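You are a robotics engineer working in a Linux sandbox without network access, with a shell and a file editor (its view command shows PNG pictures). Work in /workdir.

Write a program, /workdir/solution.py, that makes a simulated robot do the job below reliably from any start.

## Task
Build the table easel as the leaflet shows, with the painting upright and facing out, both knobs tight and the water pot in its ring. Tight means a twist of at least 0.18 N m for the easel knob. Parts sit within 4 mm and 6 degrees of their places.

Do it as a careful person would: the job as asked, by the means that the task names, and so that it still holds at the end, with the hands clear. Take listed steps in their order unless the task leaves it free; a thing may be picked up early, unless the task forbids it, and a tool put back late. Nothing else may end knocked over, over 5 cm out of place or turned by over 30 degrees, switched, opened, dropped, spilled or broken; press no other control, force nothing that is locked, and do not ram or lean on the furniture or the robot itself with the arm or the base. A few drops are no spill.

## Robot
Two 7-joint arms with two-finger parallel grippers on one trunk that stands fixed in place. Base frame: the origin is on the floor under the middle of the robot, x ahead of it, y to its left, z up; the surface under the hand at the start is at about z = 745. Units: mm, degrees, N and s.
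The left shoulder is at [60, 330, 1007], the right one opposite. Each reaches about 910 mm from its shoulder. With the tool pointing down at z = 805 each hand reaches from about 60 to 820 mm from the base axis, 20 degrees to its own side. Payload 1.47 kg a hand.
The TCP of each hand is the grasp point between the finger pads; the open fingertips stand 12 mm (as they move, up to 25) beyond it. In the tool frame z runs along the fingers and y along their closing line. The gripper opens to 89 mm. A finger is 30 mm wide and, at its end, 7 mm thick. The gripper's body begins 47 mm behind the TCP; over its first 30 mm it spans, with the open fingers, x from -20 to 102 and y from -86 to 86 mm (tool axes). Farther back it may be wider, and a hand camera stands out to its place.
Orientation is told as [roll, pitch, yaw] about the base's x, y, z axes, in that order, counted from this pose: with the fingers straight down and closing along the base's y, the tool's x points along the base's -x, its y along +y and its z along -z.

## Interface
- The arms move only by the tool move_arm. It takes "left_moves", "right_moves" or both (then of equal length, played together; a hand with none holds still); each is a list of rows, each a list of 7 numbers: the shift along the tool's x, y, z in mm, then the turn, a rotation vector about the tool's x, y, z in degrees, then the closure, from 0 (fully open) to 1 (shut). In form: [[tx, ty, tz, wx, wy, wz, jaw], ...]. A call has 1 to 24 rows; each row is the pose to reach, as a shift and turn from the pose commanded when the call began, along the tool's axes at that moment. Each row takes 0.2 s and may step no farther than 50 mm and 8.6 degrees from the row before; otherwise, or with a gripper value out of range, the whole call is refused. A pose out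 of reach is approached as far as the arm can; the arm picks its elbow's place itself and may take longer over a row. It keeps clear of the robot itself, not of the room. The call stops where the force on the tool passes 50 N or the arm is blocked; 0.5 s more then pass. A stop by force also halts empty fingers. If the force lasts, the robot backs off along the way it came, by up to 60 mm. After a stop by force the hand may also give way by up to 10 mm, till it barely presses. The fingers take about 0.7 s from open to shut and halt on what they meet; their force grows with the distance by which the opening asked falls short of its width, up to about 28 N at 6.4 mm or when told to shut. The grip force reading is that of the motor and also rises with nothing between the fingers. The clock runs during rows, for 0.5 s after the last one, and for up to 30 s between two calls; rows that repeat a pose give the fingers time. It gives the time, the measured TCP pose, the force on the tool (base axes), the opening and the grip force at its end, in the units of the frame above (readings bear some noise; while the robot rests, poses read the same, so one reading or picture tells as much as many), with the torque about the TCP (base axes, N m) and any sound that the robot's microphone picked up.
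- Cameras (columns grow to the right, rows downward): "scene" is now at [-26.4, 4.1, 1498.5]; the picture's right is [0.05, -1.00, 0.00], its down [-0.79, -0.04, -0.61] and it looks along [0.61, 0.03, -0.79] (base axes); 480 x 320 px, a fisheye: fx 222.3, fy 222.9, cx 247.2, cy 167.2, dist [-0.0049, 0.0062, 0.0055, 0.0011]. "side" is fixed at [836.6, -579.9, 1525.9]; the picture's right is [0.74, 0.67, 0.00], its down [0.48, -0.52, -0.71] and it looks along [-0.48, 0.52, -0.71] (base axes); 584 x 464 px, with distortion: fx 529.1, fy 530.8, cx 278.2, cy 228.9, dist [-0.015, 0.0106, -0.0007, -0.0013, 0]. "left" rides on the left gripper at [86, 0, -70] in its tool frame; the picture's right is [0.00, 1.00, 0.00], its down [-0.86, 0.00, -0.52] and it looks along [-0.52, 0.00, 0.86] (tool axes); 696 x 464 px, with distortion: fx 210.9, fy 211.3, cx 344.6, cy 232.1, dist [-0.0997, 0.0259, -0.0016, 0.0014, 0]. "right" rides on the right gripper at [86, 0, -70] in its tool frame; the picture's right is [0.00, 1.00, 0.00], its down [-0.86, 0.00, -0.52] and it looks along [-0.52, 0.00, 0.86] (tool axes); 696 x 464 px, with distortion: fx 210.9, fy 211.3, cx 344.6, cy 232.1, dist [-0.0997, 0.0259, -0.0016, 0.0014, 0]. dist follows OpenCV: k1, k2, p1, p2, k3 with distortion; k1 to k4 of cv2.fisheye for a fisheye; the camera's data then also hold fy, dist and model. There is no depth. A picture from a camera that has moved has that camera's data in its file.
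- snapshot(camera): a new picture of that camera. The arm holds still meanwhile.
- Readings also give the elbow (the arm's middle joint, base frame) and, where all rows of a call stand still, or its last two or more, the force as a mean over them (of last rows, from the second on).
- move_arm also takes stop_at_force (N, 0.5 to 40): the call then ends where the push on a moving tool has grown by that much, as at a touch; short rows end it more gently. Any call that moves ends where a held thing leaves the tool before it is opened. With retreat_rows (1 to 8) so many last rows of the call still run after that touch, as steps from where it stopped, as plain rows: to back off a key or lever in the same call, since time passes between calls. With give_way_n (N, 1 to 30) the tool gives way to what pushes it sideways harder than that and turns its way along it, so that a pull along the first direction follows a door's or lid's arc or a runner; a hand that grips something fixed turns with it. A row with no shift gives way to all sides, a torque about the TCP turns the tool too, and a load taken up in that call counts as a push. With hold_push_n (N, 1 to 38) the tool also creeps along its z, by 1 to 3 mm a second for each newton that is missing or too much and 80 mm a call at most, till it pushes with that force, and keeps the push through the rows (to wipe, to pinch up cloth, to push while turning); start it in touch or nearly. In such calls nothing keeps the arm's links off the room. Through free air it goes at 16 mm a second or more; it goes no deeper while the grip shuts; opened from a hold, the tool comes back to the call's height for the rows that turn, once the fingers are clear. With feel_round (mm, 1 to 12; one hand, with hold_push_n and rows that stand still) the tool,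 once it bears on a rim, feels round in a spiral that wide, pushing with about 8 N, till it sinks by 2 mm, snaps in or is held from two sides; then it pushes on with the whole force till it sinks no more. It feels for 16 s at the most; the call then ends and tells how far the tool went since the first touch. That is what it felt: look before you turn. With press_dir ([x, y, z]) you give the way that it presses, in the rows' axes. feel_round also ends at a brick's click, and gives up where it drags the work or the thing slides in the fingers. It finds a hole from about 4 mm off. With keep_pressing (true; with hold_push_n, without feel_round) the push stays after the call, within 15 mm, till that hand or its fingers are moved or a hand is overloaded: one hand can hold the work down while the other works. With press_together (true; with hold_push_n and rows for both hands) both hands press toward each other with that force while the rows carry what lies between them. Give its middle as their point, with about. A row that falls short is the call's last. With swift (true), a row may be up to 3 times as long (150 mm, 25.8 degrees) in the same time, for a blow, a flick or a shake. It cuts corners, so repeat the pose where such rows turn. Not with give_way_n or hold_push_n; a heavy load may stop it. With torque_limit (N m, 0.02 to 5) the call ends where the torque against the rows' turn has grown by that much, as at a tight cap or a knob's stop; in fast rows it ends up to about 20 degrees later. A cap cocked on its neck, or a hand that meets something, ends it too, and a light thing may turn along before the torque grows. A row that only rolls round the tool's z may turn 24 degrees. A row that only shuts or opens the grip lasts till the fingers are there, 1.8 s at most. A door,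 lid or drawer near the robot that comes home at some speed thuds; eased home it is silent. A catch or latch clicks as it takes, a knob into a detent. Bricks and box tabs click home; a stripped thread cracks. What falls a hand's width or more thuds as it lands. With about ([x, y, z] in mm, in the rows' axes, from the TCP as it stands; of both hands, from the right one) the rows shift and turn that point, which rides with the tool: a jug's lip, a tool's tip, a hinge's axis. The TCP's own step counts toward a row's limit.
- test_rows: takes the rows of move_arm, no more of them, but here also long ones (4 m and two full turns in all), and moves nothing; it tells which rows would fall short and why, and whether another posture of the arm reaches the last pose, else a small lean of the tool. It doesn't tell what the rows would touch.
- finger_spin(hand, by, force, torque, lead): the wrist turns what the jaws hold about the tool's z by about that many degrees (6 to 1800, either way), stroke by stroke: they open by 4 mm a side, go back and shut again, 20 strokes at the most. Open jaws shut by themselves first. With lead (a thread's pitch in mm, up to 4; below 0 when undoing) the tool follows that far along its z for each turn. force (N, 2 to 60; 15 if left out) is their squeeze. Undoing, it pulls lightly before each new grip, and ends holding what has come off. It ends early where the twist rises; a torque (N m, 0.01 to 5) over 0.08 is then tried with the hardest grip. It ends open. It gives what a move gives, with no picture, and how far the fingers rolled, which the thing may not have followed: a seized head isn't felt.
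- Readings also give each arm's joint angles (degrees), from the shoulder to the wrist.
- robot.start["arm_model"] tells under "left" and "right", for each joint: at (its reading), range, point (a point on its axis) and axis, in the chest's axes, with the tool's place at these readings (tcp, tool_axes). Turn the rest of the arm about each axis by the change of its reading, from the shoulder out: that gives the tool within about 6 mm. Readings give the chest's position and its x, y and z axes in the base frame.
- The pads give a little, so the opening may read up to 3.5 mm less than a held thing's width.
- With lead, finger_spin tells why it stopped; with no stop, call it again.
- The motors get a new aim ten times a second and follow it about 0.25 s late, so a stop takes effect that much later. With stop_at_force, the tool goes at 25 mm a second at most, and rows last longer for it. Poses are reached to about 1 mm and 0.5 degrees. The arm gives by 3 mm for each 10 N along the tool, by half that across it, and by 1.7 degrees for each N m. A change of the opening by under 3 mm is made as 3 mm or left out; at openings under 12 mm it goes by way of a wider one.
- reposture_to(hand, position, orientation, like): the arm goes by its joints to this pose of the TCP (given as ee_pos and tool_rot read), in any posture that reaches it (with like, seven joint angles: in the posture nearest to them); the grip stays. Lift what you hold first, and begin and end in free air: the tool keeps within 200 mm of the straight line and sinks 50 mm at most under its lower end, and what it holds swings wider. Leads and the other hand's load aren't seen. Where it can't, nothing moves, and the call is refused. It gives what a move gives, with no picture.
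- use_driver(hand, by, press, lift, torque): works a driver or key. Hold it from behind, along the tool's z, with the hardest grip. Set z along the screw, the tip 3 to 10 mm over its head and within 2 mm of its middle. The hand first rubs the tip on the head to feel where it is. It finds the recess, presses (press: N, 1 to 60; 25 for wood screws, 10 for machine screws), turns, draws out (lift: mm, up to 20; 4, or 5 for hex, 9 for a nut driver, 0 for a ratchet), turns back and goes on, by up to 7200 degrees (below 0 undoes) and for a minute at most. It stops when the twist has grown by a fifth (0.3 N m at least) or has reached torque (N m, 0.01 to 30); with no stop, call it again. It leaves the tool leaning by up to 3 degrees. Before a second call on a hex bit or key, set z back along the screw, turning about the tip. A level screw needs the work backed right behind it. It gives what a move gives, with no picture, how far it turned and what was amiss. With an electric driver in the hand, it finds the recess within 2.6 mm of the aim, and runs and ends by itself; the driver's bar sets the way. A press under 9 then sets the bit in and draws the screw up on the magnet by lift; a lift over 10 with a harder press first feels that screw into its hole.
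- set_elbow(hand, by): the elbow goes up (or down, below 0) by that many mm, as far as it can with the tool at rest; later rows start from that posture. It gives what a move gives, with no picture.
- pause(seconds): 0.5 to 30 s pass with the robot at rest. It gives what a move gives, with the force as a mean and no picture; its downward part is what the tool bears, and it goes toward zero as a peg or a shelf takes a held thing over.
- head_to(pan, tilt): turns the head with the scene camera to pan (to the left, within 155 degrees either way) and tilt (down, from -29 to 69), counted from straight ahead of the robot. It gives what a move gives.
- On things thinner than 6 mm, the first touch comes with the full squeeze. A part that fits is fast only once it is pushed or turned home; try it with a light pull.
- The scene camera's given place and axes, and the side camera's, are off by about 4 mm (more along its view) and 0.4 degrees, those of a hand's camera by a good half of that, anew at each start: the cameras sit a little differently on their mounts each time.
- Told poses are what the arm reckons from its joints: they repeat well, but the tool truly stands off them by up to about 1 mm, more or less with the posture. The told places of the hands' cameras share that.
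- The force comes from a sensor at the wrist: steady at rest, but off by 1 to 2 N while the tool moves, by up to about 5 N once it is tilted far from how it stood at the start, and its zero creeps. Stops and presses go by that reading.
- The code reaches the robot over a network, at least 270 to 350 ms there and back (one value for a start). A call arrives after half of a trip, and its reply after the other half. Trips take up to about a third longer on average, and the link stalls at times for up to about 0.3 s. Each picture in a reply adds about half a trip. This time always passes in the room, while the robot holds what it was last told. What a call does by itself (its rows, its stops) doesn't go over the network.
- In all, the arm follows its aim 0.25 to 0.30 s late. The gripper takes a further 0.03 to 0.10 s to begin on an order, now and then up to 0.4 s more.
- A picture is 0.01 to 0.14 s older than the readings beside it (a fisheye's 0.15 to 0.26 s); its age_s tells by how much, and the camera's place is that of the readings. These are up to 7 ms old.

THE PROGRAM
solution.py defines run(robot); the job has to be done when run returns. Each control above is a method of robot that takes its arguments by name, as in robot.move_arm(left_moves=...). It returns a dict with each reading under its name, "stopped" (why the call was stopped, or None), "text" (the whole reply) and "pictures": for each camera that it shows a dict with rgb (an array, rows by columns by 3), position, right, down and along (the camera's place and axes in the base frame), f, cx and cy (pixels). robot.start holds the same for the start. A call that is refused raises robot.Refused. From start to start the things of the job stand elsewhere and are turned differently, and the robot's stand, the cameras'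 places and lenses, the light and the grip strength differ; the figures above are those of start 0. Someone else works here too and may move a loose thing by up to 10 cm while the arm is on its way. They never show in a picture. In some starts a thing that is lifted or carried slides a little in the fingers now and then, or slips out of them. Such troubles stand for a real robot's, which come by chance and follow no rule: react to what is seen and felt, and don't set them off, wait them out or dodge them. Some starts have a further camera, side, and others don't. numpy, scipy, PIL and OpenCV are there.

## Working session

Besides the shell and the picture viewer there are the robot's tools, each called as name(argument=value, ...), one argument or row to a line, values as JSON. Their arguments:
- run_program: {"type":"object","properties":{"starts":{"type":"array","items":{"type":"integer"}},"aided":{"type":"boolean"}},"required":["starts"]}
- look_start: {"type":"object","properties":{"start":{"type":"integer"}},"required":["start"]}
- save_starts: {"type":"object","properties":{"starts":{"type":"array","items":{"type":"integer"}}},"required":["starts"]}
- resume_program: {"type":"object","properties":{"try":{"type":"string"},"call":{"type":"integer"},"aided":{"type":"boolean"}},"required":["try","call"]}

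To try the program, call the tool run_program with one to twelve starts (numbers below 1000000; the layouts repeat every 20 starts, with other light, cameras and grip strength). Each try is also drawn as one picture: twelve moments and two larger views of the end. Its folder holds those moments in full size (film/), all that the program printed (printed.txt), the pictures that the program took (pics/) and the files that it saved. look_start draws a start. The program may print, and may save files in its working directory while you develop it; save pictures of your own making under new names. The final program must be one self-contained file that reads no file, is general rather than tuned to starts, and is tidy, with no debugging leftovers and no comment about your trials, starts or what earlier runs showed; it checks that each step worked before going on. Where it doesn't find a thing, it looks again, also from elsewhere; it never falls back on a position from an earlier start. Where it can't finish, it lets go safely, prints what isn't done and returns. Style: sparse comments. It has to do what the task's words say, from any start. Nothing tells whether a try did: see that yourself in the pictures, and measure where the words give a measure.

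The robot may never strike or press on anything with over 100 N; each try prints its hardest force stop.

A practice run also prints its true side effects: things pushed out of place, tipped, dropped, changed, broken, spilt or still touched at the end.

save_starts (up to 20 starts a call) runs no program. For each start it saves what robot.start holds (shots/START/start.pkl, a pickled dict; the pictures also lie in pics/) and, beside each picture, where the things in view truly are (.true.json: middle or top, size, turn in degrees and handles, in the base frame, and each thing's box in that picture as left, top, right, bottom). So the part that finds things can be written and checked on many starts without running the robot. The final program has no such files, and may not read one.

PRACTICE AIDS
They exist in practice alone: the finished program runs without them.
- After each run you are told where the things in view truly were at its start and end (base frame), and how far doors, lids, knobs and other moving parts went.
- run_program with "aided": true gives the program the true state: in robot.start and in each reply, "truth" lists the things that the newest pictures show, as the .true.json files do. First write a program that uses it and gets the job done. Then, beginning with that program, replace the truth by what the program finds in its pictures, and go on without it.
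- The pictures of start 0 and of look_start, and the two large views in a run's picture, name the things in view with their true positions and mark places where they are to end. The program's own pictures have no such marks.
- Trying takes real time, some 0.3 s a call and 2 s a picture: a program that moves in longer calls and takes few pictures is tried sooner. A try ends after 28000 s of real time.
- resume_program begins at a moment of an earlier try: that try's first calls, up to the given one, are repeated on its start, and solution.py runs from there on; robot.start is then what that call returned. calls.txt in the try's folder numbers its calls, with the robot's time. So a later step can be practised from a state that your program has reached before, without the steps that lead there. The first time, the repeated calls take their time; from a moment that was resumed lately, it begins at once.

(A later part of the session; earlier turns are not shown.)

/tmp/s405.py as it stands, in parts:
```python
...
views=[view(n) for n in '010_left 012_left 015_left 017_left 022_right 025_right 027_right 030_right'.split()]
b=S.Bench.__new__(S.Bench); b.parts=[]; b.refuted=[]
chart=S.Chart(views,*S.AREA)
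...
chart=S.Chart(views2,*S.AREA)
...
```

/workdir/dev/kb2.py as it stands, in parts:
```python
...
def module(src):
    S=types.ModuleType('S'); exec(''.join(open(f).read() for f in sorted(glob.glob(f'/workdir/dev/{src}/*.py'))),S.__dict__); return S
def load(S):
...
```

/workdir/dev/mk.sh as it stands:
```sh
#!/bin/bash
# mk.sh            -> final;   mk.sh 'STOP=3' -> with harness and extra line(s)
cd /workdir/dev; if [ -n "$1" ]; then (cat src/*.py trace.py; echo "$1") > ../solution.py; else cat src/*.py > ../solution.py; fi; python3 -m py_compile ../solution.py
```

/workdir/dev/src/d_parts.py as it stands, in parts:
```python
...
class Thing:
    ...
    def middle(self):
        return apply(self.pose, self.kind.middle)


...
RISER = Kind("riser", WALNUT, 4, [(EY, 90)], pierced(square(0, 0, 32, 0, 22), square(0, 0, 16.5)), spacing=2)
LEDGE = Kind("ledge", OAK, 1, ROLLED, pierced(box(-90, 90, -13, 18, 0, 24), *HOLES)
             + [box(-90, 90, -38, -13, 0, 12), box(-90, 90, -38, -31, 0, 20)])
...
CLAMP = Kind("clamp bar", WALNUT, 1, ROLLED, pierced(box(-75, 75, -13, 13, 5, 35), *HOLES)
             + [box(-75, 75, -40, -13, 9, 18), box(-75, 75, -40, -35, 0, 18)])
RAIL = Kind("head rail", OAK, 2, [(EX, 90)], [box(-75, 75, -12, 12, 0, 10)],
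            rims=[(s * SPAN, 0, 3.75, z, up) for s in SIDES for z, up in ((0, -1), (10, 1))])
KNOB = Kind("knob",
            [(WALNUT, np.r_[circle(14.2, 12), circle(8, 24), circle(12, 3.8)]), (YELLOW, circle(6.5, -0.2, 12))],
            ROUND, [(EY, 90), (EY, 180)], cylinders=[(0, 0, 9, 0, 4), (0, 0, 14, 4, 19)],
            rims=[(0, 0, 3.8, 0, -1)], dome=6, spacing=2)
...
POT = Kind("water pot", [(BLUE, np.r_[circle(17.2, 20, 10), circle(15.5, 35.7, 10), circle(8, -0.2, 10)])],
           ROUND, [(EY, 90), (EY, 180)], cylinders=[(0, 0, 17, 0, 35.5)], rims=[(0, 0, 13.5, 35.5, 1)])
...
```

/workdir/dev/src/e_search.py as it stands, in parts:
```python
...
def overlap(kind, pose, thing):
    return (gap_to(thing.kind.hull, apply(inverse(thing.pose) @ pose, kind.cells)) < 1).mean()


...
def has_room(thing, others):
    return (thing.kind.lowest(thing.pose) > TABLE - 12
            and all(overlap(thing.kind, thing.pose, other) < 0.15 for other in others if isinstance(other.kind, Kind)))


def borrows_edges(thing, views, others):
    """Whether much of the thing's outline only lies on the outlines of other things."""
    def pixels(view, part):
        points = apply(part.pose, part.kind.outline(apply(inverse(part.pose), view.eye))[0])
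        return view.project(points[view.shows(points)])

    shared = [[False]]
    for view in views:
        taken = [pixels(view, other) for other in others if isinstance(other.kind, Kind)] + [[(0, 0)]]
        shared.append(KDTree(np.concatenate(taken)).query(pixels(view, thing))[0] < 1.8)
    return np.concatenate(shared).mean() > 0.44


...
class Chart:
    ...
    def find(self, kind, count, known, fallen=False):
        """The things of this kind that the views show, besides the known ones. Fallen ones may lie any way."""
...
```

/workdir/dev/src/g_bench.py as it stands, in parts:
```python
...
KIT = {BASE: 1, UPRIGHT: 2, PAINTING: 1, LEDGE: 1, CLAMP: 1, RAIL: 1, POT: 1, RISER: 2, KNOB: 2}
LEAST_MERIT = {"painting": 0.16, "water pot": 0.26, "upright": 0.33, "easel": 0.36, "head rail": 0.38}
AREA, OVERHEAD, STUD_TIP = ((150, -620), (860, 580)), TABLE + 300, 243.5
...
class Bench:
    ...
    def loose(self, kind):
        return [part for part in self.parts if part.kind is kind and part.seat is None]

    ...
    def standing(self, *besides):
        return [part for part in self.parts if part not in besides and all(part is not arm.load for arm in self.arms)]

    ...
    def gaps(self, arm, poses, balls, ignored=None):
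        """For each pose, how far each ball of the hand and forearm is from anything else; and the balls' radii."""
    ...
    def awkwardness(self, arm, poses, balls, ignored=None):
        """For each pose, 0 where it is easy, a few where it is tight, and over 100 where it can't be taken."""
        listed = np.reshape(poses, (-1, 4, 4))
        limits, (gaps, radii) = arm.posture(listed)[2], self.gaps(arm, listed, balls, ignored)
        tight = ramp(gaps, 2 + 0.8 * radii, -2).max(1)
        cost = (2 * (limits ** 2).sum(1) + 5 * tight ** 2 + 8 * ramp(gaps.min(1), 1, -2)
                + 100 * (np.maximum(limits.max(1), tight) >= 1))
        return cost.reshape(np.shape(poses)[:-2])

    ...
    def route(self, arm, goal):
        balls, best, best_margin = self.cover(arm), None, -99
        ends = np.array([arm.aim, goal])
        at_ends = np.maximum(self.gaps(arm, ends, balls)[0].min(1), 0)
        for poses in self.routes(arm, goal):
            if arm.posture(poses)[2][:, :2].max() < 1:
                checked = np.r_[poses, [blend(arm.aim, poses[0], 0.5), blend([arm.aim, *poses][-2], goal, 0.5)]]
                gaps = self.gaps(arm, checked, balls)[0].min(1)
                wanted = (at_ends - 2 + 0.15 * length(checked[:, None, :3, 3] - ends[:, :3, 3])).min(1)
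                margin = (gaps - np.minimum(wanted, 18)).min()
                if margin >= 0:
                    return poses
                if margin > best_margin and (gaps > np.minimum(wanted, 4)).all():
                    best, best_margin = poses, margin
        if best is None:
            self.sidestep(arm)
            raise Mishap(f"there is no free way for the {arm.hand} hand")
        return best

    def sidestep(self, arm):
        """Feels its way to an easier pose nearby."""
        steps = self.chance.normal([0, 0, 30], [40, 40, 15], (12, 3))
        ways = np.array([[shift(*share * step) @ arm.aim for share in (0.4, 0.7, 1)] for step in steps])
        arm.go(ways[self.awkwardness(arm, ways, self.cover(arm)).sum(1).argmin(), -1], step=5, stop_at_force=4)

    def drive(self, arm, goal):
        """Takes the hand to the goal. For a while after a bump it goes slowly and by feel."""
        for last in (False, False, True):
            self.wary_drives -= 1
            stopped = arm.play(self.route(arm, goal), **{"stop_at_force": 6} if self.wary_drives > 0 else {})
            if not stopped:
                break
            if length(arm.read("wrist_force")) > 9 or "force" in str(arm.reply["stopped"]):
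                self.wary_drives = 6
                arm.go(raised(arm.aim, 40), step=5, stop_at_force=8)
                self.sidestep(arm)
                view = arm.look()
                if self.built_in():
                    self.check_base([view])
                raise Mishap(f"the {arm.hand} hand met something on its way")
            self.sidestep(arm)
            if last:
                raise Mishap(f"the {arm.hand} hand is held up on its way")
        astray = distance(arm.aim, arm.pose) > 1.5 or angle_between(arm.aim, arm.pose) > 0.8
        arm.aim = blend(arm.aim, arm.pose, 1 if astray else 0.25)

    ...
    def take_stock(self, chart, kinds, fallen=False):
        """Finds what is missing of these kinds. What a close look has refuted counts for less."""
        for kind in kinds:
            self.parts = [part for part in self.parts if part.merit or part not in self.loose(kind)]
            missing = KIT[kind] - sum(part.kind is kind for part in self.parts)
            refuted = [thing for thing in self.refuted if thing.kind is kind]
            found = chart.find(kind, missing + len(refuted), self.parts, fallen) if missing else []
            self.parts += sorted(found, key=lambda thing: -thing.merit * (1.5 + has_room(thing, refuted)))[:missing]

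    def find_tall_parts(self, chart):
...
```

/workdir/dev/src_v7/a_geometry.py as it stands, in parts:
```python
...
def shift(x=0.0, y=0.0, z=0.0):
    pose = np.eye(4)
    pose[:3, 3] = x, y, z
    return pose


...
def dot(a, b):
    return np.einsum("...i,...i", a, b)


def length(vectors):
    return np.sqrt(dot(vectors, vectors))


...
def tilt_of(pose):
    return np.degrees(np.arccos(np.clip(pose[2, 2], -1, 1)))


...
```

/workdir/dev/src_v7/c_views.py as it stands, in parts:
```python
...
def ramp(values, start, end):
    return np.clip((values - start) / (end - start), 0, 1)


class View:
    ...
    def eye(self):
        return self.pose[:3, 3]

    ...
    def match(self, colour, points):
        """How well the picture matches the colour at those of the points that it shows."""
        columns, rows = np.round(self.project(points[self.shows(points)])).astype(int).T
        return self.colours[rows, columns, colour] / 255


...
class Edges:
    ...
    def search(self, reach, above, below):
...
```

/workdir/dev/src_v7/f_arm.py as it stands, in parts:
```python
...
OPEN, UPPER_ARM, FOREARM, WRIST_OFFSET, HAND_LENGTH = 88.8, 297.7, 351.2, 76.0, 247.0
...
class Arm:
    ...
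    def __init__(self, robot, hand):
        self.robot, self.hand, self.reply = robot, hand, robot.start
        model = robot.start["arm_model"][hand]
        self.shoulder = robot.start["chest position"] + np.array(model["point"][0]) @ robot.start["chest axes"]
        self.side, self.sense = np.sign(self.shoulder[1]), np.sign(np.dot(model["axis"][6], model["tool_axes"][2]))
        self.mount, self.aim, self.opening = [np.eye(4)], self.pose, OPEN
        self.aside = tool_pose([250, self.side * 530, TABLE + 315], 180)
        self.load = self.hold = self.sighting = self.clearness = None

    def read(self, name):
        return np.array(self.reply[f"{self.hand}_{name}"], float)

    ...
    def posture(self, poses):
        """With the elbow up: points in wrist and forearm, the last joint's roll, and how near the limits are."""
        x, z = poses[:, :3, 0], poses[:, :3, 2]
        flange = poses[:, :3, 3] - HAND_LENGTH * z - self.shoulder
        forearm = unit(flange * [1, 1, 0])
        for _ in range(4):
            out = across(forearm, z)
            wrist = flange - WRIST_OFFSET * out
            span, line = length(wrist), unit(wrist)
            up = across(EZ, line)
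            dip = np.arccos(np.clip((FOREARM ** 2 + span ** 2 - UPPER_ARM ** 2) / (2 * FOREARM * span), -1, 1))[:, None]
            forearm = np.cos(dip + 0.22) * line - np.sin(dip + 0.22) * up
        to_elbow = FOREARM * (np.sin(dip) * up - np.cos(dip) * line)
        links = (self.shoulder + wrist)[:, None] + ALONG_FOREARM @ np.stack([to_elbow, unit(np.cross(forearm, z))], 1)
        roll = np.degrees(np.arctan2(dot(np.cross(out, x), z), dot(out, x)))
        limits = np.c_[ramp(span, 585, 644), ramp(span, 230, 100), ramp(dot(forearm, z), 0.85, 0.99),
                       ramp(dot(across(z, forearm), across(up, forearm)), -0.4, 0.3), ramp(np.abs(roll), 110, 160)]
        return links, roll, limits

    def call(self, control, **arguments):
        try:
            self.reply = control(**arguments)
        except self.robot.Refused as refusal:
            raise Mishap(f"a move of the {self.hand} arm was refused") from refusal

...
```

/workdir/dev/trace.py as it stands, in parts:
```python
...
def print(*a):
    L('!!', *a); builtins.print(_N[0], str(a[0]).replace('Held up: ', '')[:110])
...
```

```bash
cd /workdir; cp dev/final_v8.py solution.py; head -30 runs/052_start410/printed.txt | cut -c1-900; echo ...; grep -B1 -A0 -E "fall short|, 0\.[1-9]|, 1\.0" runs/052_start410/printed.txt | cut -c1-170 | grep -v "0.0, 'every" | head -60
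```

```text
(0, 50) [ 245. -287.  922.] [[0.   0.25 0.   0.   0.  ]] [0.12197477]
None [ 244. -287.  921.] [ -1.8 -64.2  13.2 168.3  12.3  75.9 -27.4] [-180.9 -310.1 1180. ]
(-30, -50) [ 171. -213.  922.] [[0.   0.36 0.   0.   0.  ]] [0.26272226]
None [ 170. -214.  922.] [ 13.4 -80.3  25.8 170.1  25.5  89.4 -10.4] [-219.  -373.1 1102.9]
(-70, 0) [ 159. -276.  922.] [[0.   0.49 0.   0.   0.  ]] [0.48327872]
None [ 164. -246.  922.] [ 13.2 -86.9  18.1 172.8  18.4  94.  -12.7] [-226.2 -381.  1072.9]
t: 22.0
left_ee_pos: [250.2, 529.7, 1060.2]
left_tool_rot: [0.2, 0.1, 179.7]
left_wrist_force: [-0.2, 0.1, 0.0]
left_moment: [-0.02, -0.02, 0.0]
left_width: 88.9
left_grip_force: 0.0
left_joint angles: [-23.5, -42.1, -15.6, 135.7, -10.2, 85.5, -34.7]
left_elbow: [-90.9, 278.9, 1258.2]
right_ee_pos: [164.4, -246.3, 921.5]
right_tool_rot: [-0.3, -0.2, -151.8]
right_wrist_force: [0.0, 0.2, 0.3]
right_moment: [-0.03, -0.01, -0.01]
right_width: 88.9
right_grip_force: 0.0
right_joint angles: [13.2, -86.9, 18.1, 172.8, 18.4, 94.0, -12.7]
right_elbow: [-226.2, -381.0, 1072.9]
right hand out of reach, approached as far as the arm can: row 2 (row 2: the arm would meet the robot's body; short by 31.0 m
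(-70, -30) [ 145. -250.  922.] [[0.   0.48 0.   0.   0.  ]] [0.4695068]
None [ 164. -246.  922.] [ 13.2 -86.8  18.2 172.7  18.4  93.9 -12.6] [-225.9 -380.1 1073. ]
t: 23.1
left_ee_pos: [250.1, 529.9, 1060.1]
left_tool_rot: [0.2, 0.1, 179.7]
left_wrist_force: [0.0, 0.2, 0.0]
...
left_ee_pos: [250.2, 529.7, 1060.2]
left_tool_rot: [0.2, 0.1, 179.7]
left_wrist_force: [-0.2, 0.1, 0.0]
--
right_tool_rot: [-0.3, -0.2, -151.8]
right_wrist_force: [0.0, 0.2, 0.3]
--
left_ee_pos: [250.1, 529.9, 1060.1]
left_tool_rot: [0.2, 0.1, 179.7]
left_wrist_force: [0.0, 0.2, 0.0]
--
left_ee_pos: [250.2, 529.9, 1060.2]
left_tool_rot: [0.2, 0.1, 179.7]
left_wrist_force: [-0.1, 0.3, 0.2]
--
right_tool_rot: [0.0, -0.2, -151.4]
right_wrist_force: [-0.3, -0.1, 0.1]
--
right 780 80
    (100, 0.4, 'every row is in reach')
    (130, 0.37, 'every row is in reach')
    (160, 0.38, 'every row is in reach')
    (190, 0.39, 'every row is in reach')
    (220, 0.4, 'every row is in reach')
    (250, 0.38, 'every row is in reach')
right 780 160
    (100, 0.99, 'every row is in reach')
    (130, 0.92, 'every row is in reach')
    (160, 0.82, 'every row is in reach')
    (190, 0.7, 'every row is in reach')
    (220, 0.55, 'every row is in reach')
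    (250, 0.38, 'every row is in reach')
right 780 240
    (100, 1.0, 'right hand would fall short: row 1 (row 1: joint 2, 4 at its end (1 is at the shoulder); short by 106.0 mm and 16.0 degrees; no clear posture reaches the 
    (130, 1.0, 'right hand would fall short: row 1 (row 1: joint 2, 4 at its end (1 is at the shoulder); short by 80.0 mm and 12.0 degrees; no clear posture reaches the l
    (160, 1.0, 'right hand would fall short: row 1 (row 1: joint 2, 4 at its end (1 is at the shoulder); short by 50.0 mm and 6.0 degrees; another posture of the arm reac
    (190, 1.0, 'right hand would fall short: row 1 (row 1: joint 2, 4 at its end (1 is at the shoulder); short by 22.0 mm and 2.0 degrees; another posture of the arm reac
    (220, 0.93, 'every row is in reach')
    (250, 0.72, 'every row is in reach')
right 780 330
    (100, 1.0, 'right hand would fall short: row 1 (row 1: joint 2, 4 at its end (1 is at the shoulder); short by 116.0 mm and 0.0 degrees; no clear posture reaches the l
    (130, 1.0, 'right hand would fall short: row 1 (row 1: joint 2, 4 at its end (1 is at the shoulder); short by 93.0 mm and 0.0 degrees; no clear posture reaches the la
    (160, 1.0, 'right hand would fall short: row 1 (row 1: joint 2, 4 at its end (1 is at the shoulder); short by 68.0 mm and 0.0 degrees; no clear posture reaches the la
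    (190, 1.0, 'right hand would fall short: row 1 (row 1: joint 2, 4 at its end (1 is at the shoulder); short by 42.0 mm and 0.0 degrees; another posture of the arm reac
    (220, 1.0, 'right hand would fall short: row 1 (row 1: joint 4 at its end (1 is at the shoulder); short by 18.0 mm and 0.0 degrees; another posture of the arm reaches
    (250, 0.88, 'every row is in reach')
right 780 420
    (100, 1.0, 'right hand would fall short: row 1 (row 1: joint 2, 4 at its end (1 is at the shoulder); short by 107.0 mm and 17.0 degrees; no clear posture reaches the 
    (130, 1.0, 'right hand would fall short: row 1 (row 1: joint 2, 4 at its end (1 is at the shoulder); short by 80.0 mm and 12.0 degrees; no clear posture reaches the l
    (160, 1.0, 'right hand would fall short: row 1 (row 1: joint 2, 4 at its end (1 is at the shoulder); short by 53.0 mm and 7.0 degrees; another posture of the arm reac
    (190, 1.0, 'right hand would fall short: row 1 (row 1: joint 2, 4 at its end (1 is at the shoulder); short by 23.0 mm and 2.0 degrees; another posture of the arm reac
    (220, 0.93, 'every row is in reach')
    (250, 0.73, 'every row is in reach')
right 850 80
    (100, 0.24, 'every row is in reach')
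    (130, 0.2, 'every row is in reach')
    (160, 0.13, 'every row is in reach')
--
right 850 160
    (100, 0.74, 'every row is in reach')
```

```bash
cd /workdir; python3 - <<'E'
import re,ast,sys,numpy as np
sys.path.insert(0,'dev')
from kb2 import module
S=module('src')
t=open('runs/052_start410/printed.txt').read().split('\n')
sh=np.array([60,-330,1007.])
for l in t:
    m=re.match(r'right (\d+) (\d+)$',l)
    if m: z,y=map(int,m.groups()); print(); print(z,y,end=': '); continue
    if l.startswith('    ('):
        x,lim,txt=ast.literal_eval(l.strip())
        mm=re.search(r'short by ([\d.]+)',txt)
        print(f"{x}:{lim:.2f}{'' if not mm else ('B' if 'body' in txt else 'J')+mm.group(1)}",end='  ')
E
grep -n "would\|^(" runs/052_start410/printed.txt | head -12 | cut -c1-250; python3 - <<'E'
import pickle,glob
f=sorted(glob.glob('/workdir/shots/*/start.pkl'))
for g in f[:20]:
    s=pickle.load(open(g,'rb')); m=s['arm_model']['right']; print(g.split('/')[-2], s['chest position'], m['point'][0], m['range'][1], m['range'][3])
E
```

```text
780 80: 100:0.40  130:0.37  160:0.38  190:0.39  220:0.40  250:0.38  
780 160: 100:0.99  130:0.92  160:0.82  190:0.70  220:0.55  250:0.38  
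780 240: 100:1.00J106.0  130:1.00J80.0  160:1.00J50.0  190:1.00J22.0  220:0.93  250:0.72  
780 330: 100:1.00J116.0  130:1.00J93.0  160:1.00J68.0  190:1.00J42.0  220:1.00J18.0  250:0.88  
780 420: 100:1.00J107.0  130:1.00J80.0  160:1.00J53.0  190:1.00J23.0  220:0.93  250:0.73  
850 80: 100:0.24  130:0.20  160:0.13  190:0.04  220:0.00  250:0.00  
850 160: 100:0.74  130:0.69  160:0.61  190:0.50  220:0.37  250:0.23  
850 240: 100:1.00B71.0  130:1.00B32.0  160:0.94  190:0.83  220:0.69  250:0.53  
850 330: 100:1.00B93.0  130:1.00B66.0  160:1.00B46.0  190:0.96  220:0.82  250:0.65  
850 420: 100:1.00B76.0  130:1.00B56.0  160:0.94  190:0.83  220:0.69  250:0.53  
922 80: 100:0.00  130:0.00  160:0.00  190:0.00  220:0.00  250:0.00  
922 160: 100:0.31  130:0.27  160:0.21  190:0.13  220:0.03  250:0.00  
922 240: 100:0.51B69.0  130:0.49B20.0  160:0.44  190:0.37  220:0.27  250:0.15  
922 330: 100:1.00B84.0  130:1.00B56.0  160:0.51B26.0  190:0.46  220:0.37  250:0.25  
922 420: 100:0.51B68.0  130:0.49B32.0  160:0.44  190:0.37  220:0.27  250:0.15  
1000 80: 100:0.00  130:0.00  160:0.00  190:0.00  220:0.00  250:0.00  
1000 160: 100:0.00  130:0.00  160:0.00  190:0.00  220:0.00  250:0.00  
1000 240: 100:0.00  130:0.00  160:0.00  190:0.00  220:0.00  250:0.00  
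1000 330: 100:1.00B51.0  130:1.00B21.0  160:0.00  190:0.00  220:0.00  250:0.00  
1000 420: 100:0.00  130:0.00  160:0.00  190:0.00  220:0.00  250:0.00  
1060 80: 100:0.00  130:0.00  160:0.00  190:0.00  220:0.00  250:0.00  
1060 160: 100:0.00  130:0.00  160:0.00  190:0.00  220:0.00  250:0.00  
1060 240: 100:0.00  130:0.00  160:0.00  190:0.00  220:0.00  250:0.00  
1060 330: 100:1.00B22.0  130:1.00  160:0.00  190:0.00  220:0.00  250:0.00  
1060 420: 100:0.00  130:0.00  160:0.00  190:0.00  220:0.00  250:0.00  1:(0, 50) [ 245. -287.  922.] [[0.   0.25 0.   0.   0.  ]] [0.12197477]
3:(-30, -50) [ 171. -213.  922.] [[0.   0.36 0.   0.   0.  ]] [0.26272226]
5:(-70, 0) [ 159. -276.  922.] [[0.   0.49 0.   0.   0.  ]] [0.48327872]
24:right hand out of reach, approached as far as the arm can: row 2 (row 2: the arm would meet the robot's body; short by 31.0 m
25:(-70, -30) [ 145. -250.  922.] [[0.   0.48 0.   0.   0.  ]] [0.4695068]
44:right hand out of reach, approached as far as the arm can: row 1 (row 1: the arm would meet the robot's body; short by 10.0 mm a
45:(-70, 30) [ 174. -303.  922.] [[0.   0.48 0.   0.   0.  ]] [0.4695068]
64:right hand out of reach, approached as far as the arm can: row 1 (row 1: the arm would meet the robot's body; short by 6.0 mm and
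65:(0, 0) [ 221. -243.  922.] [[0.   0.28 0.   0.   0.  ]] [0.15237026]
83:    (100, 1.0, 'right hand would fall short: row 1 (row 1: joint 2, 4 at its end (1 is at the shoulder); short by 106.0 mm and 16.0 degrees; no clear posture reaches the last p')
84:    (130, 1.0, 'right hand would fall short: row 1 (row 1: joint 2, 4 at its end (1 is at the shoulder); short by 80.0 mm and 12.0 degrees; no clear posture reaches the last po')
85:    (160, 1.0, 'right hand would fall short: row 1 (row 1: joint 2, 4 at its end (1 is at the shoulder); short by 50.0 mm and 6.0 degrees; another posture of the arm reaches th')
0 [-0.1, 0.0, 1006.8] [60.0, -330.0, 0.0] [-116.0, 118.0] [-3.0, 181.0]
1 [-0.0, 0.0, 1007.0] [60.0, -330.0, 0.0] [-116.0, 118.0] [-3.0, 181.0]
10 [0.1, -0.1, 1007.1] [60.0, -330.0, 0.0] [-116.0, 118.0] [-3.0, 181.0]
11 [-0.0, 0.1, 1007.0] [60.0, -330.0, 0.0] [-116.0, 118.0] [-3.0, 181.0]
12 [0.2, -0.1, 1006.9] [60.0, -330.0, 0.0] [-116.0, 118.0] [-3.0, 181.0]
13 [-0.1, -0.0, 1007.2] [60.0, -330.0, 0.0] [-116.0, 118.0] [-3.0, 181.0]
14 [0.1, -0.1, 1007.2] [60.0, -330.0, 0.0] [-116.0, 118.0] [-3.0, 181.0]
15 [0.1, 0.0, 1007.0] [60.0, -330.0, 0.0] [-116.0, 118.0] [-3.0, 181.0]
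16 [0.1, 0.1, 1007.0] [60.0, -330.0, 0.0] [-116.0, 118.0] [-3.0, 181.0]
17 [0.0, 0.0, 1006.9] [60.0, -330.0, 0.0] [-116.0, 118.0] [-3.0, 181.0]
18 [0.0, -0.0, 1007.1] [60.0, -330.0, 0.0] [-116.0, 118.0] [-3.0, 181.0]
19 [-0.0, 0.0, 1007.1] [60.0, -330.0, 0.0] [-116.0, 118.0] [-3.0, 181.0]
2 [0.1, -0.2, 1006.9] [60.0, -330.0, 0.0] [-116.0, 118.0] [-3.0, 181.0]
3 [0.2, 0.1, 1007.0] [60.0, -330.0, 0.0] [-116.0, 118.0] [-3.0, 181.0]
376 [0.1, -0.1, 1007.0] [60.0, -330.0, 0.0] [-116.0, 118.0] [-3.0, 181.0]
4 [0.0, 0.1, 1007.1] [60.0, -330.0, 0.0] [-116.0, 118.0] [-3.0, 181.0]
5 [-0.0, 0.1, 1006.9] [60.0, -330.0, 0.0] [-116.0, 118.0] [-3.0, 181.0]
6 [-0.3, 0.1, 1007.0] [60.0, -330.0, 0.0] [-116.0, 118.0] [-3.0, 181.0]
7 [-0.2, 0.0, 1007.0] [60.0, -330.0, 0.0] [-116.0, 118.0] [-3.0, 181.0]
8 [0.1, -0.0, 1007.1] [60.0, -330.0, 0.0] [-116.0, 118.0] [-3.0, 181.0]
```

```bash
cd /workdir/dev; rm -rf src_v8; cp -r src src_v8; python3 - <<'E'
import re
def sub(f,a,b):
    s=open(f).read(); assert s.count(a)==1,(f,a,s.count(a)); open(f,'w').write(s.replace(a,b))
f='src/f_arm.py'
sub(f,"self.mount, self.aim, self.opening = [np.eye(4)], self.pose, OPEN\n","self.mount, self.aim, self.opening, self.unreached = [np.eye(4)], self.pose, OPEN, []\n")
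sub(f,"""        limits = np.c_[ramp(span, 585, 644), ramp(span, 230, 100), ramp(dot(forearm, z), 0.85, 0.99),
""","""        folded = np.maximum(ramp(span, 230, 100), ramp(length(poses[:, :2, 3] - self.shoulder[:2]), 155, 127))
        limits = np.c_[ramp(span, 585, 644), folded, ramp(dot(forearm, z), 0.85, 0.99),
""")
sub(f,"""    def call(self, control, **arguments):
""",'''    def shortfalls(self, poses):
        """For each pose, how often the hand has failed to get to one like it."""
        return sum((length(poses[:, :3, 3] - goal[:3, 3]) < 45) & ((poses * goal)[:, :3, :3].sum((1, 2)) > 2.8)
                   for goal in self.unreached)

    def call(self, control, **arguments):
''')
f='src/g_bench.py'
sub(f,"""        cost = (2 * (limits ** 2).sum(1) + 5 * tight ** 2 + 8 * ramp(gaps.min(1), 1, -2)
                + 100 * (np.maximum(limits.max(1), tight) >= 1))
""","""        cost = (2 * (limits ** 2).sum(1) + 5 * tight ** 2 + 8 * ramp(gaps.min(1), 1, -2)
                + 100 * (np.maximum(limits.max(1), tight) >= 1) + np.minimum(2.5 * arm.shortfalls(listed) ** 3, 60))
""")
sub(f,"""        if best is None:
            self.sidestep(arm)
""","""        if best is None:
            arm.unreached.append(goal)
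            self.sidestep(arm)
""")
sub(f,"""            if last:
                raise Mishap""","""            if last:
                arm.unreached.append(goal)
                raise Mishap""")
sub(f,'''        """Finds what is missing of these kinds. What a close look has refuted counts for less."""
''','''        """Finds what is missing of these kinds. What a close look has refuted counts for less.

        A doubtful part of another kind gives up its place to a clearer find.
        """
''')
sub(f,"""            found = chart.find(kind, missing + len(refuted), self.parts, fallen) if missing else []
            self.parts += sorted(found, key=lambda thing: -thing.merit * (1.5 + has_room(thing, refuted)))[:missing]
""","""            rivals = [part for other in LOW_PARTS if other is not kind for part in self.loose(other) if part.merit < 0.5]
            found = chart.find(kind, missing + len(refuted), self.standing(*rivals), fallen) if missing else []
            found = [thing for thing in found if not any(outdoes(rival, thing) for rival in rivals)]
            found = sorted(found, key=lambda thing: -thing.merit * (1.5 + has_room(thing, refuted)))[:missing]
            ousted = [rival for rival in rivals if any(outdoes(thing, rival) for thing in found)]
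            self.parts = [part for part in self.parts if part not in ousted] + found
""")
sub(f,"LEAST_MERIT = {","LOW_PARTS = LEDGE, CLAMP, RAIL, POT, RISER, KNOB\nLEAST_MERIT = {")
f='src/e_search.py'
sub(f,"""def borrows_edges(""",'''def outdoes(thing, other):
    """Whether the two are in each other's way and the first shows more clearly."""
    shared = max(overlap(thing.kind, thing.pose, other), overlap(other.kind, other.pose, thing))
    return shared >= 0.15 and thing.merit > other.merit


def borrows_edges(''')
E
./mk.sh; awk 'length>120{print FILENAME": "FNR}' src/*.py
cat >> /tmp/s405.py <<'E'
print('swapped state')
def show():
    for p in b.parts:
        if p.kind in (S.RISER,S.KNOB): print(' ',p.kind.name,p.middle.round(),round(S.tilt_of(p.pose)),round(p.merit,2))
b.arms=[]
r=b.loose(S.RISER); k=b.loose(S.KNOB)
r[1].pose=S.shift(565,-448,745); r[1].merit=0; k[1].pose=S.shift(606,311,748); k[1].merit=0.31
show(); b.take_stock(chart,[S.RISER],True); print('after riser search'); show(); b.take_stock(chart,[S.KNOB],True); print('after knob search'); show()
E
sed -i 's/b.parts=\[\]; b.refuted=\[\]/b.parts=[]; b.refuted=[]; b.arms=[]/' /tmp/s405.py; python3 /tmp/s405.py | tail -16;  python3 /tmp/s405.py src_v8 | tail -15
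```

```text
src/g_bench.py: 200
[ 538. -128.  787.] 0 0.45
[609. 285. 784.] 92 0.33
swapped state
  riser [559. 151. 767.] 0 0.76
  riser [ 565. -448.  756.] 0 0
  knob [ 339. -371.  760.] 2 0.8
  knob [606. 311. 760.] 0 0.31
after riser search
  riser [559. 151. 767.] 0 0.76
  knob [ 339. -371.  760.] 2 0.8
  riser [603. 302. 763.] 21 0.71
after knob search
  riser [559. 151. 767.] 0 0.76
  knob [ 339. -371.  760.] 2 0.8
  riser [603. 302. 763.] 21 0.71
  knob [ 564. -454.  760.] 0 0.79
swapped state
  riser [559. 151. 767.] 0 0.76
  riser [ 565. -448.  756.] 0 0
  knob [ 339. -371.  760.] 2 0.8
  knob [606. 311. 760.] 0 0.31
after riser search
  riser [559. 151. 767.] 0 0.76
  knob [ 339. -371.  760.] 2 0.8
  knob [606. 311. 760.] 0 0.31
  riser [ 538. -128.  787.] 0 0.45
after knob search
  riser [559. 151. 767.] 0 0.76
  knob [ 339. -371.  760.] 2 0.8
  knob [606. 311. 760.] 0 0.31
  riser [ 538. -128.  787.] 0 0.45
```

```bash
cd /workdir/dev; python3 - <<'E'
def sub(f,a,b):
    s=open(f).read(); assert s.count(a)==1,(f,a,s.count(a)); open(f,'w').write(s.replace(a,b))
f='src/g_bench.py'
sub(f,"rivals = [part for other in LOW_PARTS if other is not kind for part in self.loose(other) if part.merit < 0.5]","rivals = [part for other in LOW_PARTS if other != kind for part in self.loose(other) if part.merit < 0.5]")
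E
./mk.sh; awk 'length>120{print FILENAME": "FNR}' src/*.py; cp ../solution.py final_v9.py; diff final_v8.py final_v9.py
```

```text
690a691,696
> def outdoes(thing, other):
>     """Whether the two are in each other's way and the first shows more clearly."""
>     shared = max(overlap(thing.kind, thing.pose, other), overlap(other.kind, other.pose, thing))
>     return shared >= 0.15 and thing.merit > other.merit
> 
> 
928c934
<         self.mount, self.aim, self.opening = [np.eye(4)], self.pose, OPEN
---
>         self.mount, self.aim, self.opening, self.unreached = [np.eye(4)], self.pose, OPEN, []
967c973,974
<         limits = np.c_[ramp(span, 585, 644), ramp(span, 230, 100), ramp(dot(forearm, z), 0.85, 0.99),
---
>         folded = np.maximum(ramp(span, 230, 100), ramp(length(poses[:, :2, 3] - self.shoulder[:2]), 155, 127))
>         limits = np.c_[ramp(span, 585, 644), folded, ramp(dot(forearm, z), 0.85, 0.99),
970a978,982
>     def shortfalls(self, poses):
>         """For each pose, how often the hand has failed to get to one like it."""
>         return sum((length(poses[:, :3, 3] - goal[:3, 3]) < 45) & ((poses * goal)[:, :3, :3].sum((1, 2)) > 2.8)
>                    for goal in self.unreached)
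> 
1107a1120
> LOW_PARTS = LEDGE, CLAMP, RAIL, POT, RISER, KNOB
1166c1179
<                 + 100 * (np.maximum(limits.max(1), tight) >= 1))
---
>                 + 100 * (np.maximum(limits.max(1), tight) >= 1) + np.minimum(2.5 * arm.shortfalls(listed) ** 3, 60))
1222a1236
>             arm.unreached.append(goal)
1249a1264
>                 arm.unreached.append(goal)
1291c1306,1309
<         """Finds what is missing of these kinds. What a close look has refuted counts for less."""
---
>         """Finds what is missing of these kinds. What a close look has refuted counts for less.
> 
>         A doubtful part of another kind gives up its place to a clearer find.
>         """
1296,1297c1314,1319
<             found = chart.find(kind, missing + len(refuted), self.parts, fallen) if missing else []
<             self.parts += sorted(found, key=lambda thing: -thing.merit * (1.5 + has_room(thing, refuted)))[:missing]
---
>             rivals = [part for other in LOW_PARTS if other != kind for part in self.loose(other) if part.merit < 0.5]
>             found = chart.find(kind, missing + len(refuted), self.standing(*rivals), fallen) if missing else []
>             found = [thing for thing in found if not any(outdoes(rival, thing) for rival in rivals)]
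>             found = sorted(found, key=lambda thing: -thing.merit * (1.5 + has_room(thing, refuted)))[:missing]
>             ousted = [rival for rival in rivals if any(outdoes(thing, rival) for thing in found)]
>             self.parts = [part for part in self.parts if part not in ousted] + found
```

run_program(
  starts=[405,410,425,430,436,421,428,432],
)

```text
start 405: the program ran to its end; ended at 1060 s after 555 calls; force stops 0; side effects: none; picture: runs/053_start405/film.png
truly, at the start (base frame, mm): easel base middle [526.0, -74.0, 759.0], turned -96.0 degrees; easel upright middle [625.0, 240.0, 872.0], turned -90.0 degrees; riser block middle [599.0, 303.0, 761.0], turned -80.0 degrees; easel upright middle [625.0, 170.0, 872.0], turned -90.0 degrees; riser block middle [555.0, 150.0, 764.0], turned -90.0 degrees; canvas ledge middle [472.0, 170.0, 765.0], turned -90.0 degrees; flower painting middle [629.0, -305.0, 813.0], turned -90.0 degrees; clamp bar middle [540.0, -305.0, 773.0], turned -90.0 degrees; head rail middle [390.0, 170.0, 766.0], turned -90.0 degrees; blue water pot middle [475.0, -261.0, 771.0], turned 101.0 degrees; easel knob middle [336.0, -373.0, 757.0], turned 178.0 degrees; easel knob middle [560.0, -456.0, 757.0], turned -173.0 degrees; easel parts board middle [510.0, 170.0, 761.0], turned -90.0 degrees; easel fittings board middle [519.0, -306.0, 758.0], turned -90.0 degrees
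truly, at the end (base frame, mm): easel base middle [526.0, -74.0, 759.0], turned -96.0 degrees; easel upright middle [546.0, -20.0, 870.0], turned -97.0 degrees; riser block middle [545.0, -20.0, 784.0], turned 174.0 degrees; easel upright middle [534.0, -130.0, 870.0], turned -6.0 degrees; riser block middle [534.0, -130.0, 784.0], turned -6.0 degrees; canvas ledge middle [530.0, -74.0, 807.0], turned -96.0 degrees; flower painting middle [518.0, -73.0, 867.0], turned -96.0 degrees; clamp bar middle [527.0, -73.0, 937.0], turned -96.0 degrees; head rail middle [540.0, -76.0, 972.0], turned 85.0 degrees; blue water pot middle [465.0, -67.0, 769.0], turned -96.0 degrees; easel knob middle [535.0, -130.0, 989.0], turned -81.0 degrees; easel knob middle [546.0, -20.0, 989.0], turned 179.0 degrees
Held up: the painting does not go in.
A knob is tightened with 0.29 N m.
A knob is tightened with 0.29 N m.
The easel is built.

start 410: the program ran to its end; ended at 1082 s after 543 calls; force stops 0; side effects: none; picture: runs/053_start410/film.png
truly, at the start (base frame, mm): easel base middle [428.0, 86.0, 759.0], turned 119.0 degrees; easel upright middle [532.0, 406.0, 872.0], turned -94.0 degrees; riser block middle [465.0, 474.0, 760.0], turned 83.0 degrees; easel upright middle [527.0, 336.0, 872.0], turned -94.0 degrees; riser block middle [512.0, 283.0, 764.0], turned -7.0 degrees; canvas ledge middle [374.0, 347.0, 765.0], turned -94.0 degrees; flower painting middle [520.0, -160.0, 813.0], turned -90.0 degrees; clamp bar middle [431.0, -160.0, 773.0], turned -90.0 degrees; head rail middle [292.0, 353.0, 766.0], turned -94.0 degrees; blue water pot middle [355.0, -137.0, 771.0], turned 48.0 degrees; easel knob middle [377.0, -309.0, 757.0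], turned 68.0 degrees; easel knob middle [221.0, -243.0, 757.0], turned -89.0 degrees; easel fittings board middle [410.0, -160.0, 758.0], turned -90.0 degrees; easel parts board middle [412.0, 344.0, 761.0], turned -94.0 degrees; easel leaflet middle [736.0, 160.0, 878.0], turned -86.0 degrees; yellow t-shirt middle [555.0, -486.0, 773.0], its own corners (two of the hem, then the upper outer ends) [[492.0, -468.0, 747.0], [521.0, -555.0, 747.0], [551.0, -582.0, 746.0], [511.0, -404.0, 746.0]], the middle of its top edge [655.0, -507.0, 747.0], 20% lying open
truly, at the end (base frame, mm): easel base middle [428.0, 87.0, 759.0], turned 118.0 degrees; easel upright middle [390.0, 128.0, 870.0], turned 117.0 degrees; riser block middle [390.0, 128.0, 784.0], turned -63.0 degrees; easel upright middle [442.0, 32.0, 870.0], turned -63.0 degrees; riser block middle [442.0, 32.0, 784.0], turned 28.0 degrees; canvas ledge middle [425.0, 85.0, 807.0], turned 118.0 degrees; flower painting middle [436.0, 91.0, 867.0], turned 119.0 degrees; clamp bar middle [428.0, 86.0, 937.0], turned 118.0 degrees; head rail middle [415.0, 79.0, 972.0], turned 118.0 degrees; blue water pot middle [482.0, 115.0, 769.0], turned -108.0 degrees; easel knob middle [441.0, 32.0, 989.0], turned -121.0 degrees; easel knob middle [389.0, 128.0, 989.0], turned 45.0 degrees; easel parts board middle [412.0, 344.0, 761.0], turned -94.0 degrees; yellow t-shirt middle [555.0, -486.0, 773.0], its own corners (two of the hem, then the upper outer ends) [[492.0, -468.0, 747.0], [521.0, -555.0, 747.0], [551.0, -582.0, 746.0], [511.0, -404.0, 746.0]], the middle of its top edge [655.0, -507.0, 747.0], 20% lying open
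A knob is tightened with 0.27 N m.
A knob is tightened with 0.26 N m.
The easel is built.

start 425: the program ran to its end; ended at 1027 s after 512 calls; force stops 0; side effects: none; picture: runs/053_start425/film.png
truly, at the start (base frame, mm): easel base middle [526.0, -74.0, 759.0], turned -96.0 degrees; easel upright middle [625.0, 240.0, 872.0], turned -90.0 degrees; riser block middle [599.0, 303.0, 761.0], turned -80.0 degrees; easel upright middle [625.0, 170.0, 872.0], turned -90.0 degrees; riser block middle [555.0, 150.0, 764.0], turned -90.0 degrees; canvas ledge middle [472.0, 170.0, 765.0], turned -90.0 degrees; flower painting middle [629.0, -305.0, 813.0], turned -90.0 degrees; clamp bar middle [540.0, -305.0, 773.0], turned -90.0 degrees; head rail middle [390.0, 170.0, 766.0], turned -90.0 degrees; blue water pot middle [475.0, -261.0, 771.0], turned 101.0 degrees; easel knob middle [336.0, -373.0, 757.0], turned 178.0 degrees; easel knob middle [560.0, -456.0, 757.0], turned -173.0 degrees; easel parts board middle [510.0, 170.0, 761.0], turned -90.0 degrees; easel fittings board middle [519.0, -306.0, 758.0], turned -90.0 degrees; easel leaflet middle [842.0, -118.0, 878.0], turned -84.0 degrees
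truly, at the end (base frame, mm): easel base middle [526.0, -74.0, 759.0], turned -96.0 degrees; easel upright middle [546.0, -20.0, 870.0], turned -96.0 degrees; riser block middle [545.0, -20.0, 784.0], turned 84.0 degrees; easel upright middle [534.0, -130.0, 870.0], turned -6.0 degrees; riser block middle [534.0, -130.0, 784.0], turned -6.0 degrees; canvas ledge middle [529.0, -74.0, 807.0], turned -96.0 degrees; flower painting middle [517.0, -72.0, 867.0], turned -96.0 degrees; clamp bar middle [526.0, -73.0, 937.0], turned -96.0 degrees; head rail middle [540.0, -75.0, 972.0], turned -96.0 degrees; blue water pot middle [464.0, -67.0, 769.0], turned -7.0 degrees; easel knob middle [534.0, -130.0, 989.0], turned -79.0 degrees; easel knob middle [546.0, -20.0, 989.0], turned -170.0 degrees
A knob is tightened with 0.31 N m.
A knob is tightened with 0.28 N m.
The easel is built.

start 430: the program ran to its end; ended at 1150 s after 548 calls; force stops 0; side effects: none; picture: runs/053_start430/film.png
truly, at the start (base frame, mm): easel base middle [428.0, 86.0, 759.0], turned 119.0 degrees; easel upright middle [532.0, 405.0, 872.0], turned -94.0 degrees; riser block middle [465.0, 474.0, 760.0], turned 83.0 degrees; easel upright middle [527.0, 336.0, 872.0], turned -94.0 degrees; riser block middle [512.0, 283.0, 764.0], turned -7.0 degrees; canvas ledge middle [374.0, 347.0, 765.0], turned -94.0 degrees; flower painting middle [520.0, -160.0, 813.0], turned -90.0 degrees; clamp bar middle [431.0, -160.0, 773.0], turned -90.0 degrees; head rail middle [293.0, 353.0, 766.0], turned -94.0 degrees; blue water pot middle [355.0, -137.0, 771.0], turned 48.0 degrees; easel knob middle [377.0, -310.0, 757.0], turned 68.0 degrees; easel knob middle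 [221.0, -243.0, 757.0], turned -89.0 degrees; easel fittings board middle [410.0, -160.0, 758.0], turned -90.0 degrees; easel parts board middle [412.0, 344.0, 761.0], turned -94.0 degrees
truly, at the end (base frame, mm): easel base middle [428.0, 86.0, 759.0], turned 118.0 degrees; easel upright middle [389.0, 128.0, 870.0], turned 117.0 degrees; riser block middle [390.0, 128.0, 784.0], turned -62.0 degrees; easel upright middle [441.0, 31.0, 870.0], turned -62.0 degrees; riser block middle [442.0, 31.0, 784.0], turned 28.0 degrees; canvas ledge middle [424.0, 84.0, 807.0], turned 118.0 degrees; flower painting middle [436.0, 91.0, 867.0], turned 118.0 degrees; clamp bar middle [427.0, 86.0, 937.0], turned 118.0 degrees; head rail middle [414.0, 79.0, 972.0], turned 119.0 degrees; blue water pot middle [481.0, 115.0, 769.0], turned -111.0 degrees; easel knob middle [441.0, 31.0, 989.0], turned 69.0 degrees; easel knob middle [389.0, 127.0, 989.0], turned -86.0 degrees; easel parts board middle [412.0, 344.0, 761.0], turned -94.0 degrees; yellow t-shirt middle [555.0, -486.0, 773.0], its own corners (two of the hem, then the upper outer ends) [[492.0, -468.0, 747.0], [521.0, -555.0, 747.0], [551.0, -582.0, 746.0], [511.0, -404.0, 746.0]], the middle of its top edge [655.0, -507.0, 747.0], 20% lying open
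A knob is tightened with 0.30 N m.
A knob is tightened with 0.28 N m.
The easel is built.

start 436: the program ran to its end; ended at 1193 s after 578 calls; force stops 0; side effects: none; picture: runs/053_start436/film.png
truly, at the start (base frame, mm): easel base middle [460.0, -89.0, 759.0], turned -92.0 degrees; easel upright middle [575.0, 240.0, 872.0], turned -90.0 degrees; riser block middle [528.0, 334.0, 756.0], turned 38.0 degrees; easel upright middle [575.0, 170.0, 872.0], turned -90.0 degrees; riser block middle [484.0, 108.0, 764.0], turned -5.0 degrees; canvas ledge middle [422.0, 170.0, 765.0], turned -90.0 degrees; flower painting middle [570.0, -310.0, 813.0], turned -90.0 degrees; clamp bar middle [481.0, -310.0, 773.0], turned -90.0 degrees; head rail middle [340.0, 170.0, 766.0], turned -90.0 degrees; blue water pot middle [326.0, -237.0, 771.0], turned 24.0 degrees; easel knob middle [644.0, -346.0, 757.0], turned -143.0 degrees; easel knob middle [460.0, -451.0, 759.0], turned -159.0 degrees; easel fittings board middle [460.0, -310.0, 758.0], turned -90.0 degrees; easel parts board middle [460.0, 170.0, 761.0], turned -90.0 degrees
truly, at the end (base frame, mm): easel base middle [459.0, -89.0, 759.0], turned -93.0 degrees; easel upright middle [475.0, -35.0, 870.0], turned -94.0 degrees; riser block middle [475.0, -35.0, 784.0], turned -3.0 degrees; easel upright middle [470.0, -144.0, 870.0], turned -93.0 degrees; riser block middle [470.0, -144.0, 784.0], turned -93.0 degrees; canvas ledge middle [462.0, -89.0, 807.0], turned -93.0 degrees; flower painting middle [450.0, -88.0, 867.0], turned -93.0 degrees; clamp bar middle [459.0, -89.0, 937.0], turned -93.0 degrees; head rail middle [473.0, -89.0, 972.0], turned -92.0 degrees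; blue water pot middle [399.0, -86.0, 769.0], turned -111.0 degrees; easel knob middle [470.0, -145.0, 989.0], turned -50.0 degrees; easel knob middle [476.0, -35.0, 990.0], turned 45.0 degrees; easel fittings board middle [460.0, -310.0, 758.0], turned -90.0 degrees
A knob is tightened with 0.24 N m.
Held up: the knob slipped out of the fingers.
A knob is tightened with 0.26 N m.
The easel is built.

start 421: the program ran to its end; ended at 1007 s after 518 calls; force stops 0; side effects: none; picture: runs/053_start421/film.png
truly, at the start (base frame, mm): easel base middle [447.0, -33.0, 759.0], turned -98.0 degrees; easel upright middle [508.0, 286.0, 872.0], turned -91.0 degrees; riser block middle [493.0, 381.0, 756.0], turned -97.0 degrees; easel upright middle [507.0, 216.0, 872.0], turned -91.0 degrees; riser block middle [319.0, 151.0, 764.0], turned 123.0 degrees; canvas ledge middle [398.0, 332.0, 765.0], turned -82.0 degrees; flower painting middle [492.0, -262.0, 813.0], turned -91.0 degrees; clamp bar middle [402.0, -261.0, 773.0], turned -91.0 degrees; head rail middle [272.0, 220.0, 766.0], turned -91.0 degrees; blue water pot middle [322.0, -217.0, 771.0], turned 143.0 degrees; easel knob middle [272.0, -421.0, 757.0], turned 152.0 degrees; easel knob middle [331.0, -416.0, 757.0], turned -159.0 degrees; easel fittings board middle [382.0, -261.0, 758.0], turned -91.0 degrees; easel parts board middle [392.0, 218.0, 761.0], turned -91.0 degrees
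truly, at the end (base frame, mm): easel base middle [446.0, -33.0, 759.0], turned -98.0 degrees; easel upright middle [468.0, 20.0, 870.0], turned -100.0 degrees; riser block middle [468.0, 20.0, 784.0], turned 174.0 degrees; easel upright middle [452.0, -89.0, 870.0], turned -99.0 degrees; riser block middle [452.0, -89.0, 784.0], turned -8.0 degrees; canvas ledge middle [450.0, -33.0, 807.0], turned -98.0 degrees; flower painting middle [438.0, -32.0, 867.0], turned -98.0 degrees; clamp bar middle [446.0, -33.0, 937.0], turned -98.0 degrees; head rail middle [460.0, -34.0, 972.0], turned -97.0 degrees; blue water pot middle [386.0, -24.0, 769.0], turned 1.0 degrees; easel knob middle [468.0, 20.0, 989.0], turned -99.0 degrees; easel knob middle [452.0, -89.0, 989.0], turned -34.0 degrees; yellow t-shirt middle [555.0, -586.0, 773.0], its own corners (two of the hem, then the upper outer ends) [[492.0, -568.0, 747.0], [521.0, -655.0, 747.0], [551.0, -682.0, 746.0], [511.0, -504.0, 746.0]], the middle of its top edge [655.0, -607.0, 747.0], 20% lying open; easel fittings board middle [382.0, -261.0, 758.0], turned -91.0 degrees
A knob is tightened with 0.27 N m.
A knob is tightened with 0.27 N m.
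The easel is built.

start 428: the program ran to its end; ended at 1136 s after 574 calls; force stops 0; side effects: none; picture: runs/053_start428/film.png
truly, at the start (base frame, mm): easel base middle [399.0, -72.0, 759.0], turned 103.0 degrees; easel upright middle [575.0, 240.0, 872.0], turned -90.0 degrees; riser block middle [565.0, 300.0, 761.0], turned 76.0 degrees; easel upright middle [575.0, 170.0, 872.0], turned -90.0 degrees; riser block middle [388.0, 115.0, 764.0], turned 99.0 degrees; canvas ledge middle [419.0, 240.0, 765.0], turned -82.0 degrees; flower painting middle [570.0, -310.0, 813.0], turned -90.0 degrees; clamp bar middle [481.0, -310.0, 773.0], turned -90.0 degrees; head rail middle [340.0, 170.0, 766.0], turned -90.0 degrees; blue water pot middle [374.0, -256.0, 771.0], turned -170.0 degrees; easel knob middle [291.0, -338.0, 757.0], turned 11.0 degrees; easel knob middle [513.0, -459.0, 757.0], turned 61.0 degrees; easel parts board middle [460.0, 170.0, 761.0], turned -90.0 degrees; easel fittings board middle [460.0, -310.0, 758.0], turned -90.0 degrees; easel leaflet middle [778.0, 35.0, 878.0], turned -91.0 degrees
truly, at the end (base frame, mm): easel base middle [399.0, -72.0, 759.0], turned 103.0 degrees; easel upright middle [373.0, -21.0, 870.0], turned -78.0 degrees; riser block middle [373.0, -21.0, 784.0], turned -77.0 degrees; easel upright middle [398.0, -128.0, 870.0], turned -77.0 degrees; riser block middle [398.0, -128.0, 784.0], turned 13.0 degrees; canvas ledge middle [395.0, -72.0, 807.0], turned 103.0 degrees; flower painting middle [408.0, -69.0, 867.0], turned 103.0 degrees; clamp bar middle [399.0, -71.0, 937.0], turned 103.0 degrees; head rail middle [384.0, -74.0, 972.0], turned -77.0 degrees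; blue water pot middle [459.0, -58.0, 769.0], turned -159.0 degrees; easel knob middle [398.0, -128.0, 989.0], turned -60.0 degrees; easel knob middle [373.0, -21.0, 989.0], turned 90.0 degrees; easel fittings board middle [459.0, -316.0, 758.0], turned -88.0 degrees
A knob is tightened with 0.29 N m.
A knob is tightened with 0.23 N m.
Held up: the water pot slipped out of the fingers.
The easel is built.

start 432: the program ran to its end; ended at 1179 s after 596 calls; force stops 0; side effects: none; picture: runs/053_start432/film.png
truly, at the start (base frame, mm): easel base middle [509.0, 67.0, 759.0], turned -78.0 degrees; easel upright middle [625.0, 390.0, 872.0], turned -90.0 degrees; riser block middle [560.0, 470.0, 756.0], turned -8.0 degrees; easel upright middle [625.0, 320.0, 872.0], turned -90.0 degrees; riser block middle [617.0, 243.0, 764.0], turned 1.0 degrees; canvas ledge middle [472.0, 320.0, 765.0], turned -90.0 degrees; flower painting middle [620.0, -160.0, 813.0], turned -90.0 degrees; clamp bar middle [527.0, -287.0, 766.0], turned -65.0 degrees; head rail middle [390.0, 320.0, 766.0], turned -90.0 degrees; blue water pot middle [539.0, -155.0, 771.0], turned 107.0 degrees; easel knob middle [370.0, -234.0, 765.0], turned 176.0 degrees; easel knob middle [425.0, -240.0, 765.0], turned -90.0 degrees; easel fittings board middle [510.0, -160.0, 758.0], turned -90.0 degrees; easel parts board middle [510.0, 320.0, 761.0], turned -90.0 degrees; easel leaflet middle [805.0, 30.0, 878.0], turned -89.0 degrees
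truly, at the end (base frame, mm): easel base middle [509.0, 68.0, 759.0], turned -79.0 degrees; easel upright middle [512.0, 124.0, 870.0], turned -80.0 degrees; riser block middle [512.0, 124.0, 784.0], turned -169.0 degrees; easel upright middle [533.0, 17.0, 870.0], turned -79.0 degrees; riser block middle [533.0, 16.0, 784.0], turned -169.0 degrees; canvas ledge middle [512.0, 69.0, 807.0], turned -79.0 degrees; flower painting middle [499.0, 66.0, 867.0], turned -79.0 degrees; clamp bar middle [509.0, 68.0, 937.0], turned -79.0 degrees; head rail middle [523.0, 71.0, 972.0], turned 101.0 degrees; blue water pot middle [449.0, 56.0, 769.0], turned 142.0 degrees; easel knob middle [512.0, 124.0, 989.0], turned 138.0 degrees; easel knob middle [533.0, 17.0, 989.0], turned -48.0 degrees
A knob is tightened with 0.24 N m.
A knob is tightened with 0.23 N m.
The easel is built.
```

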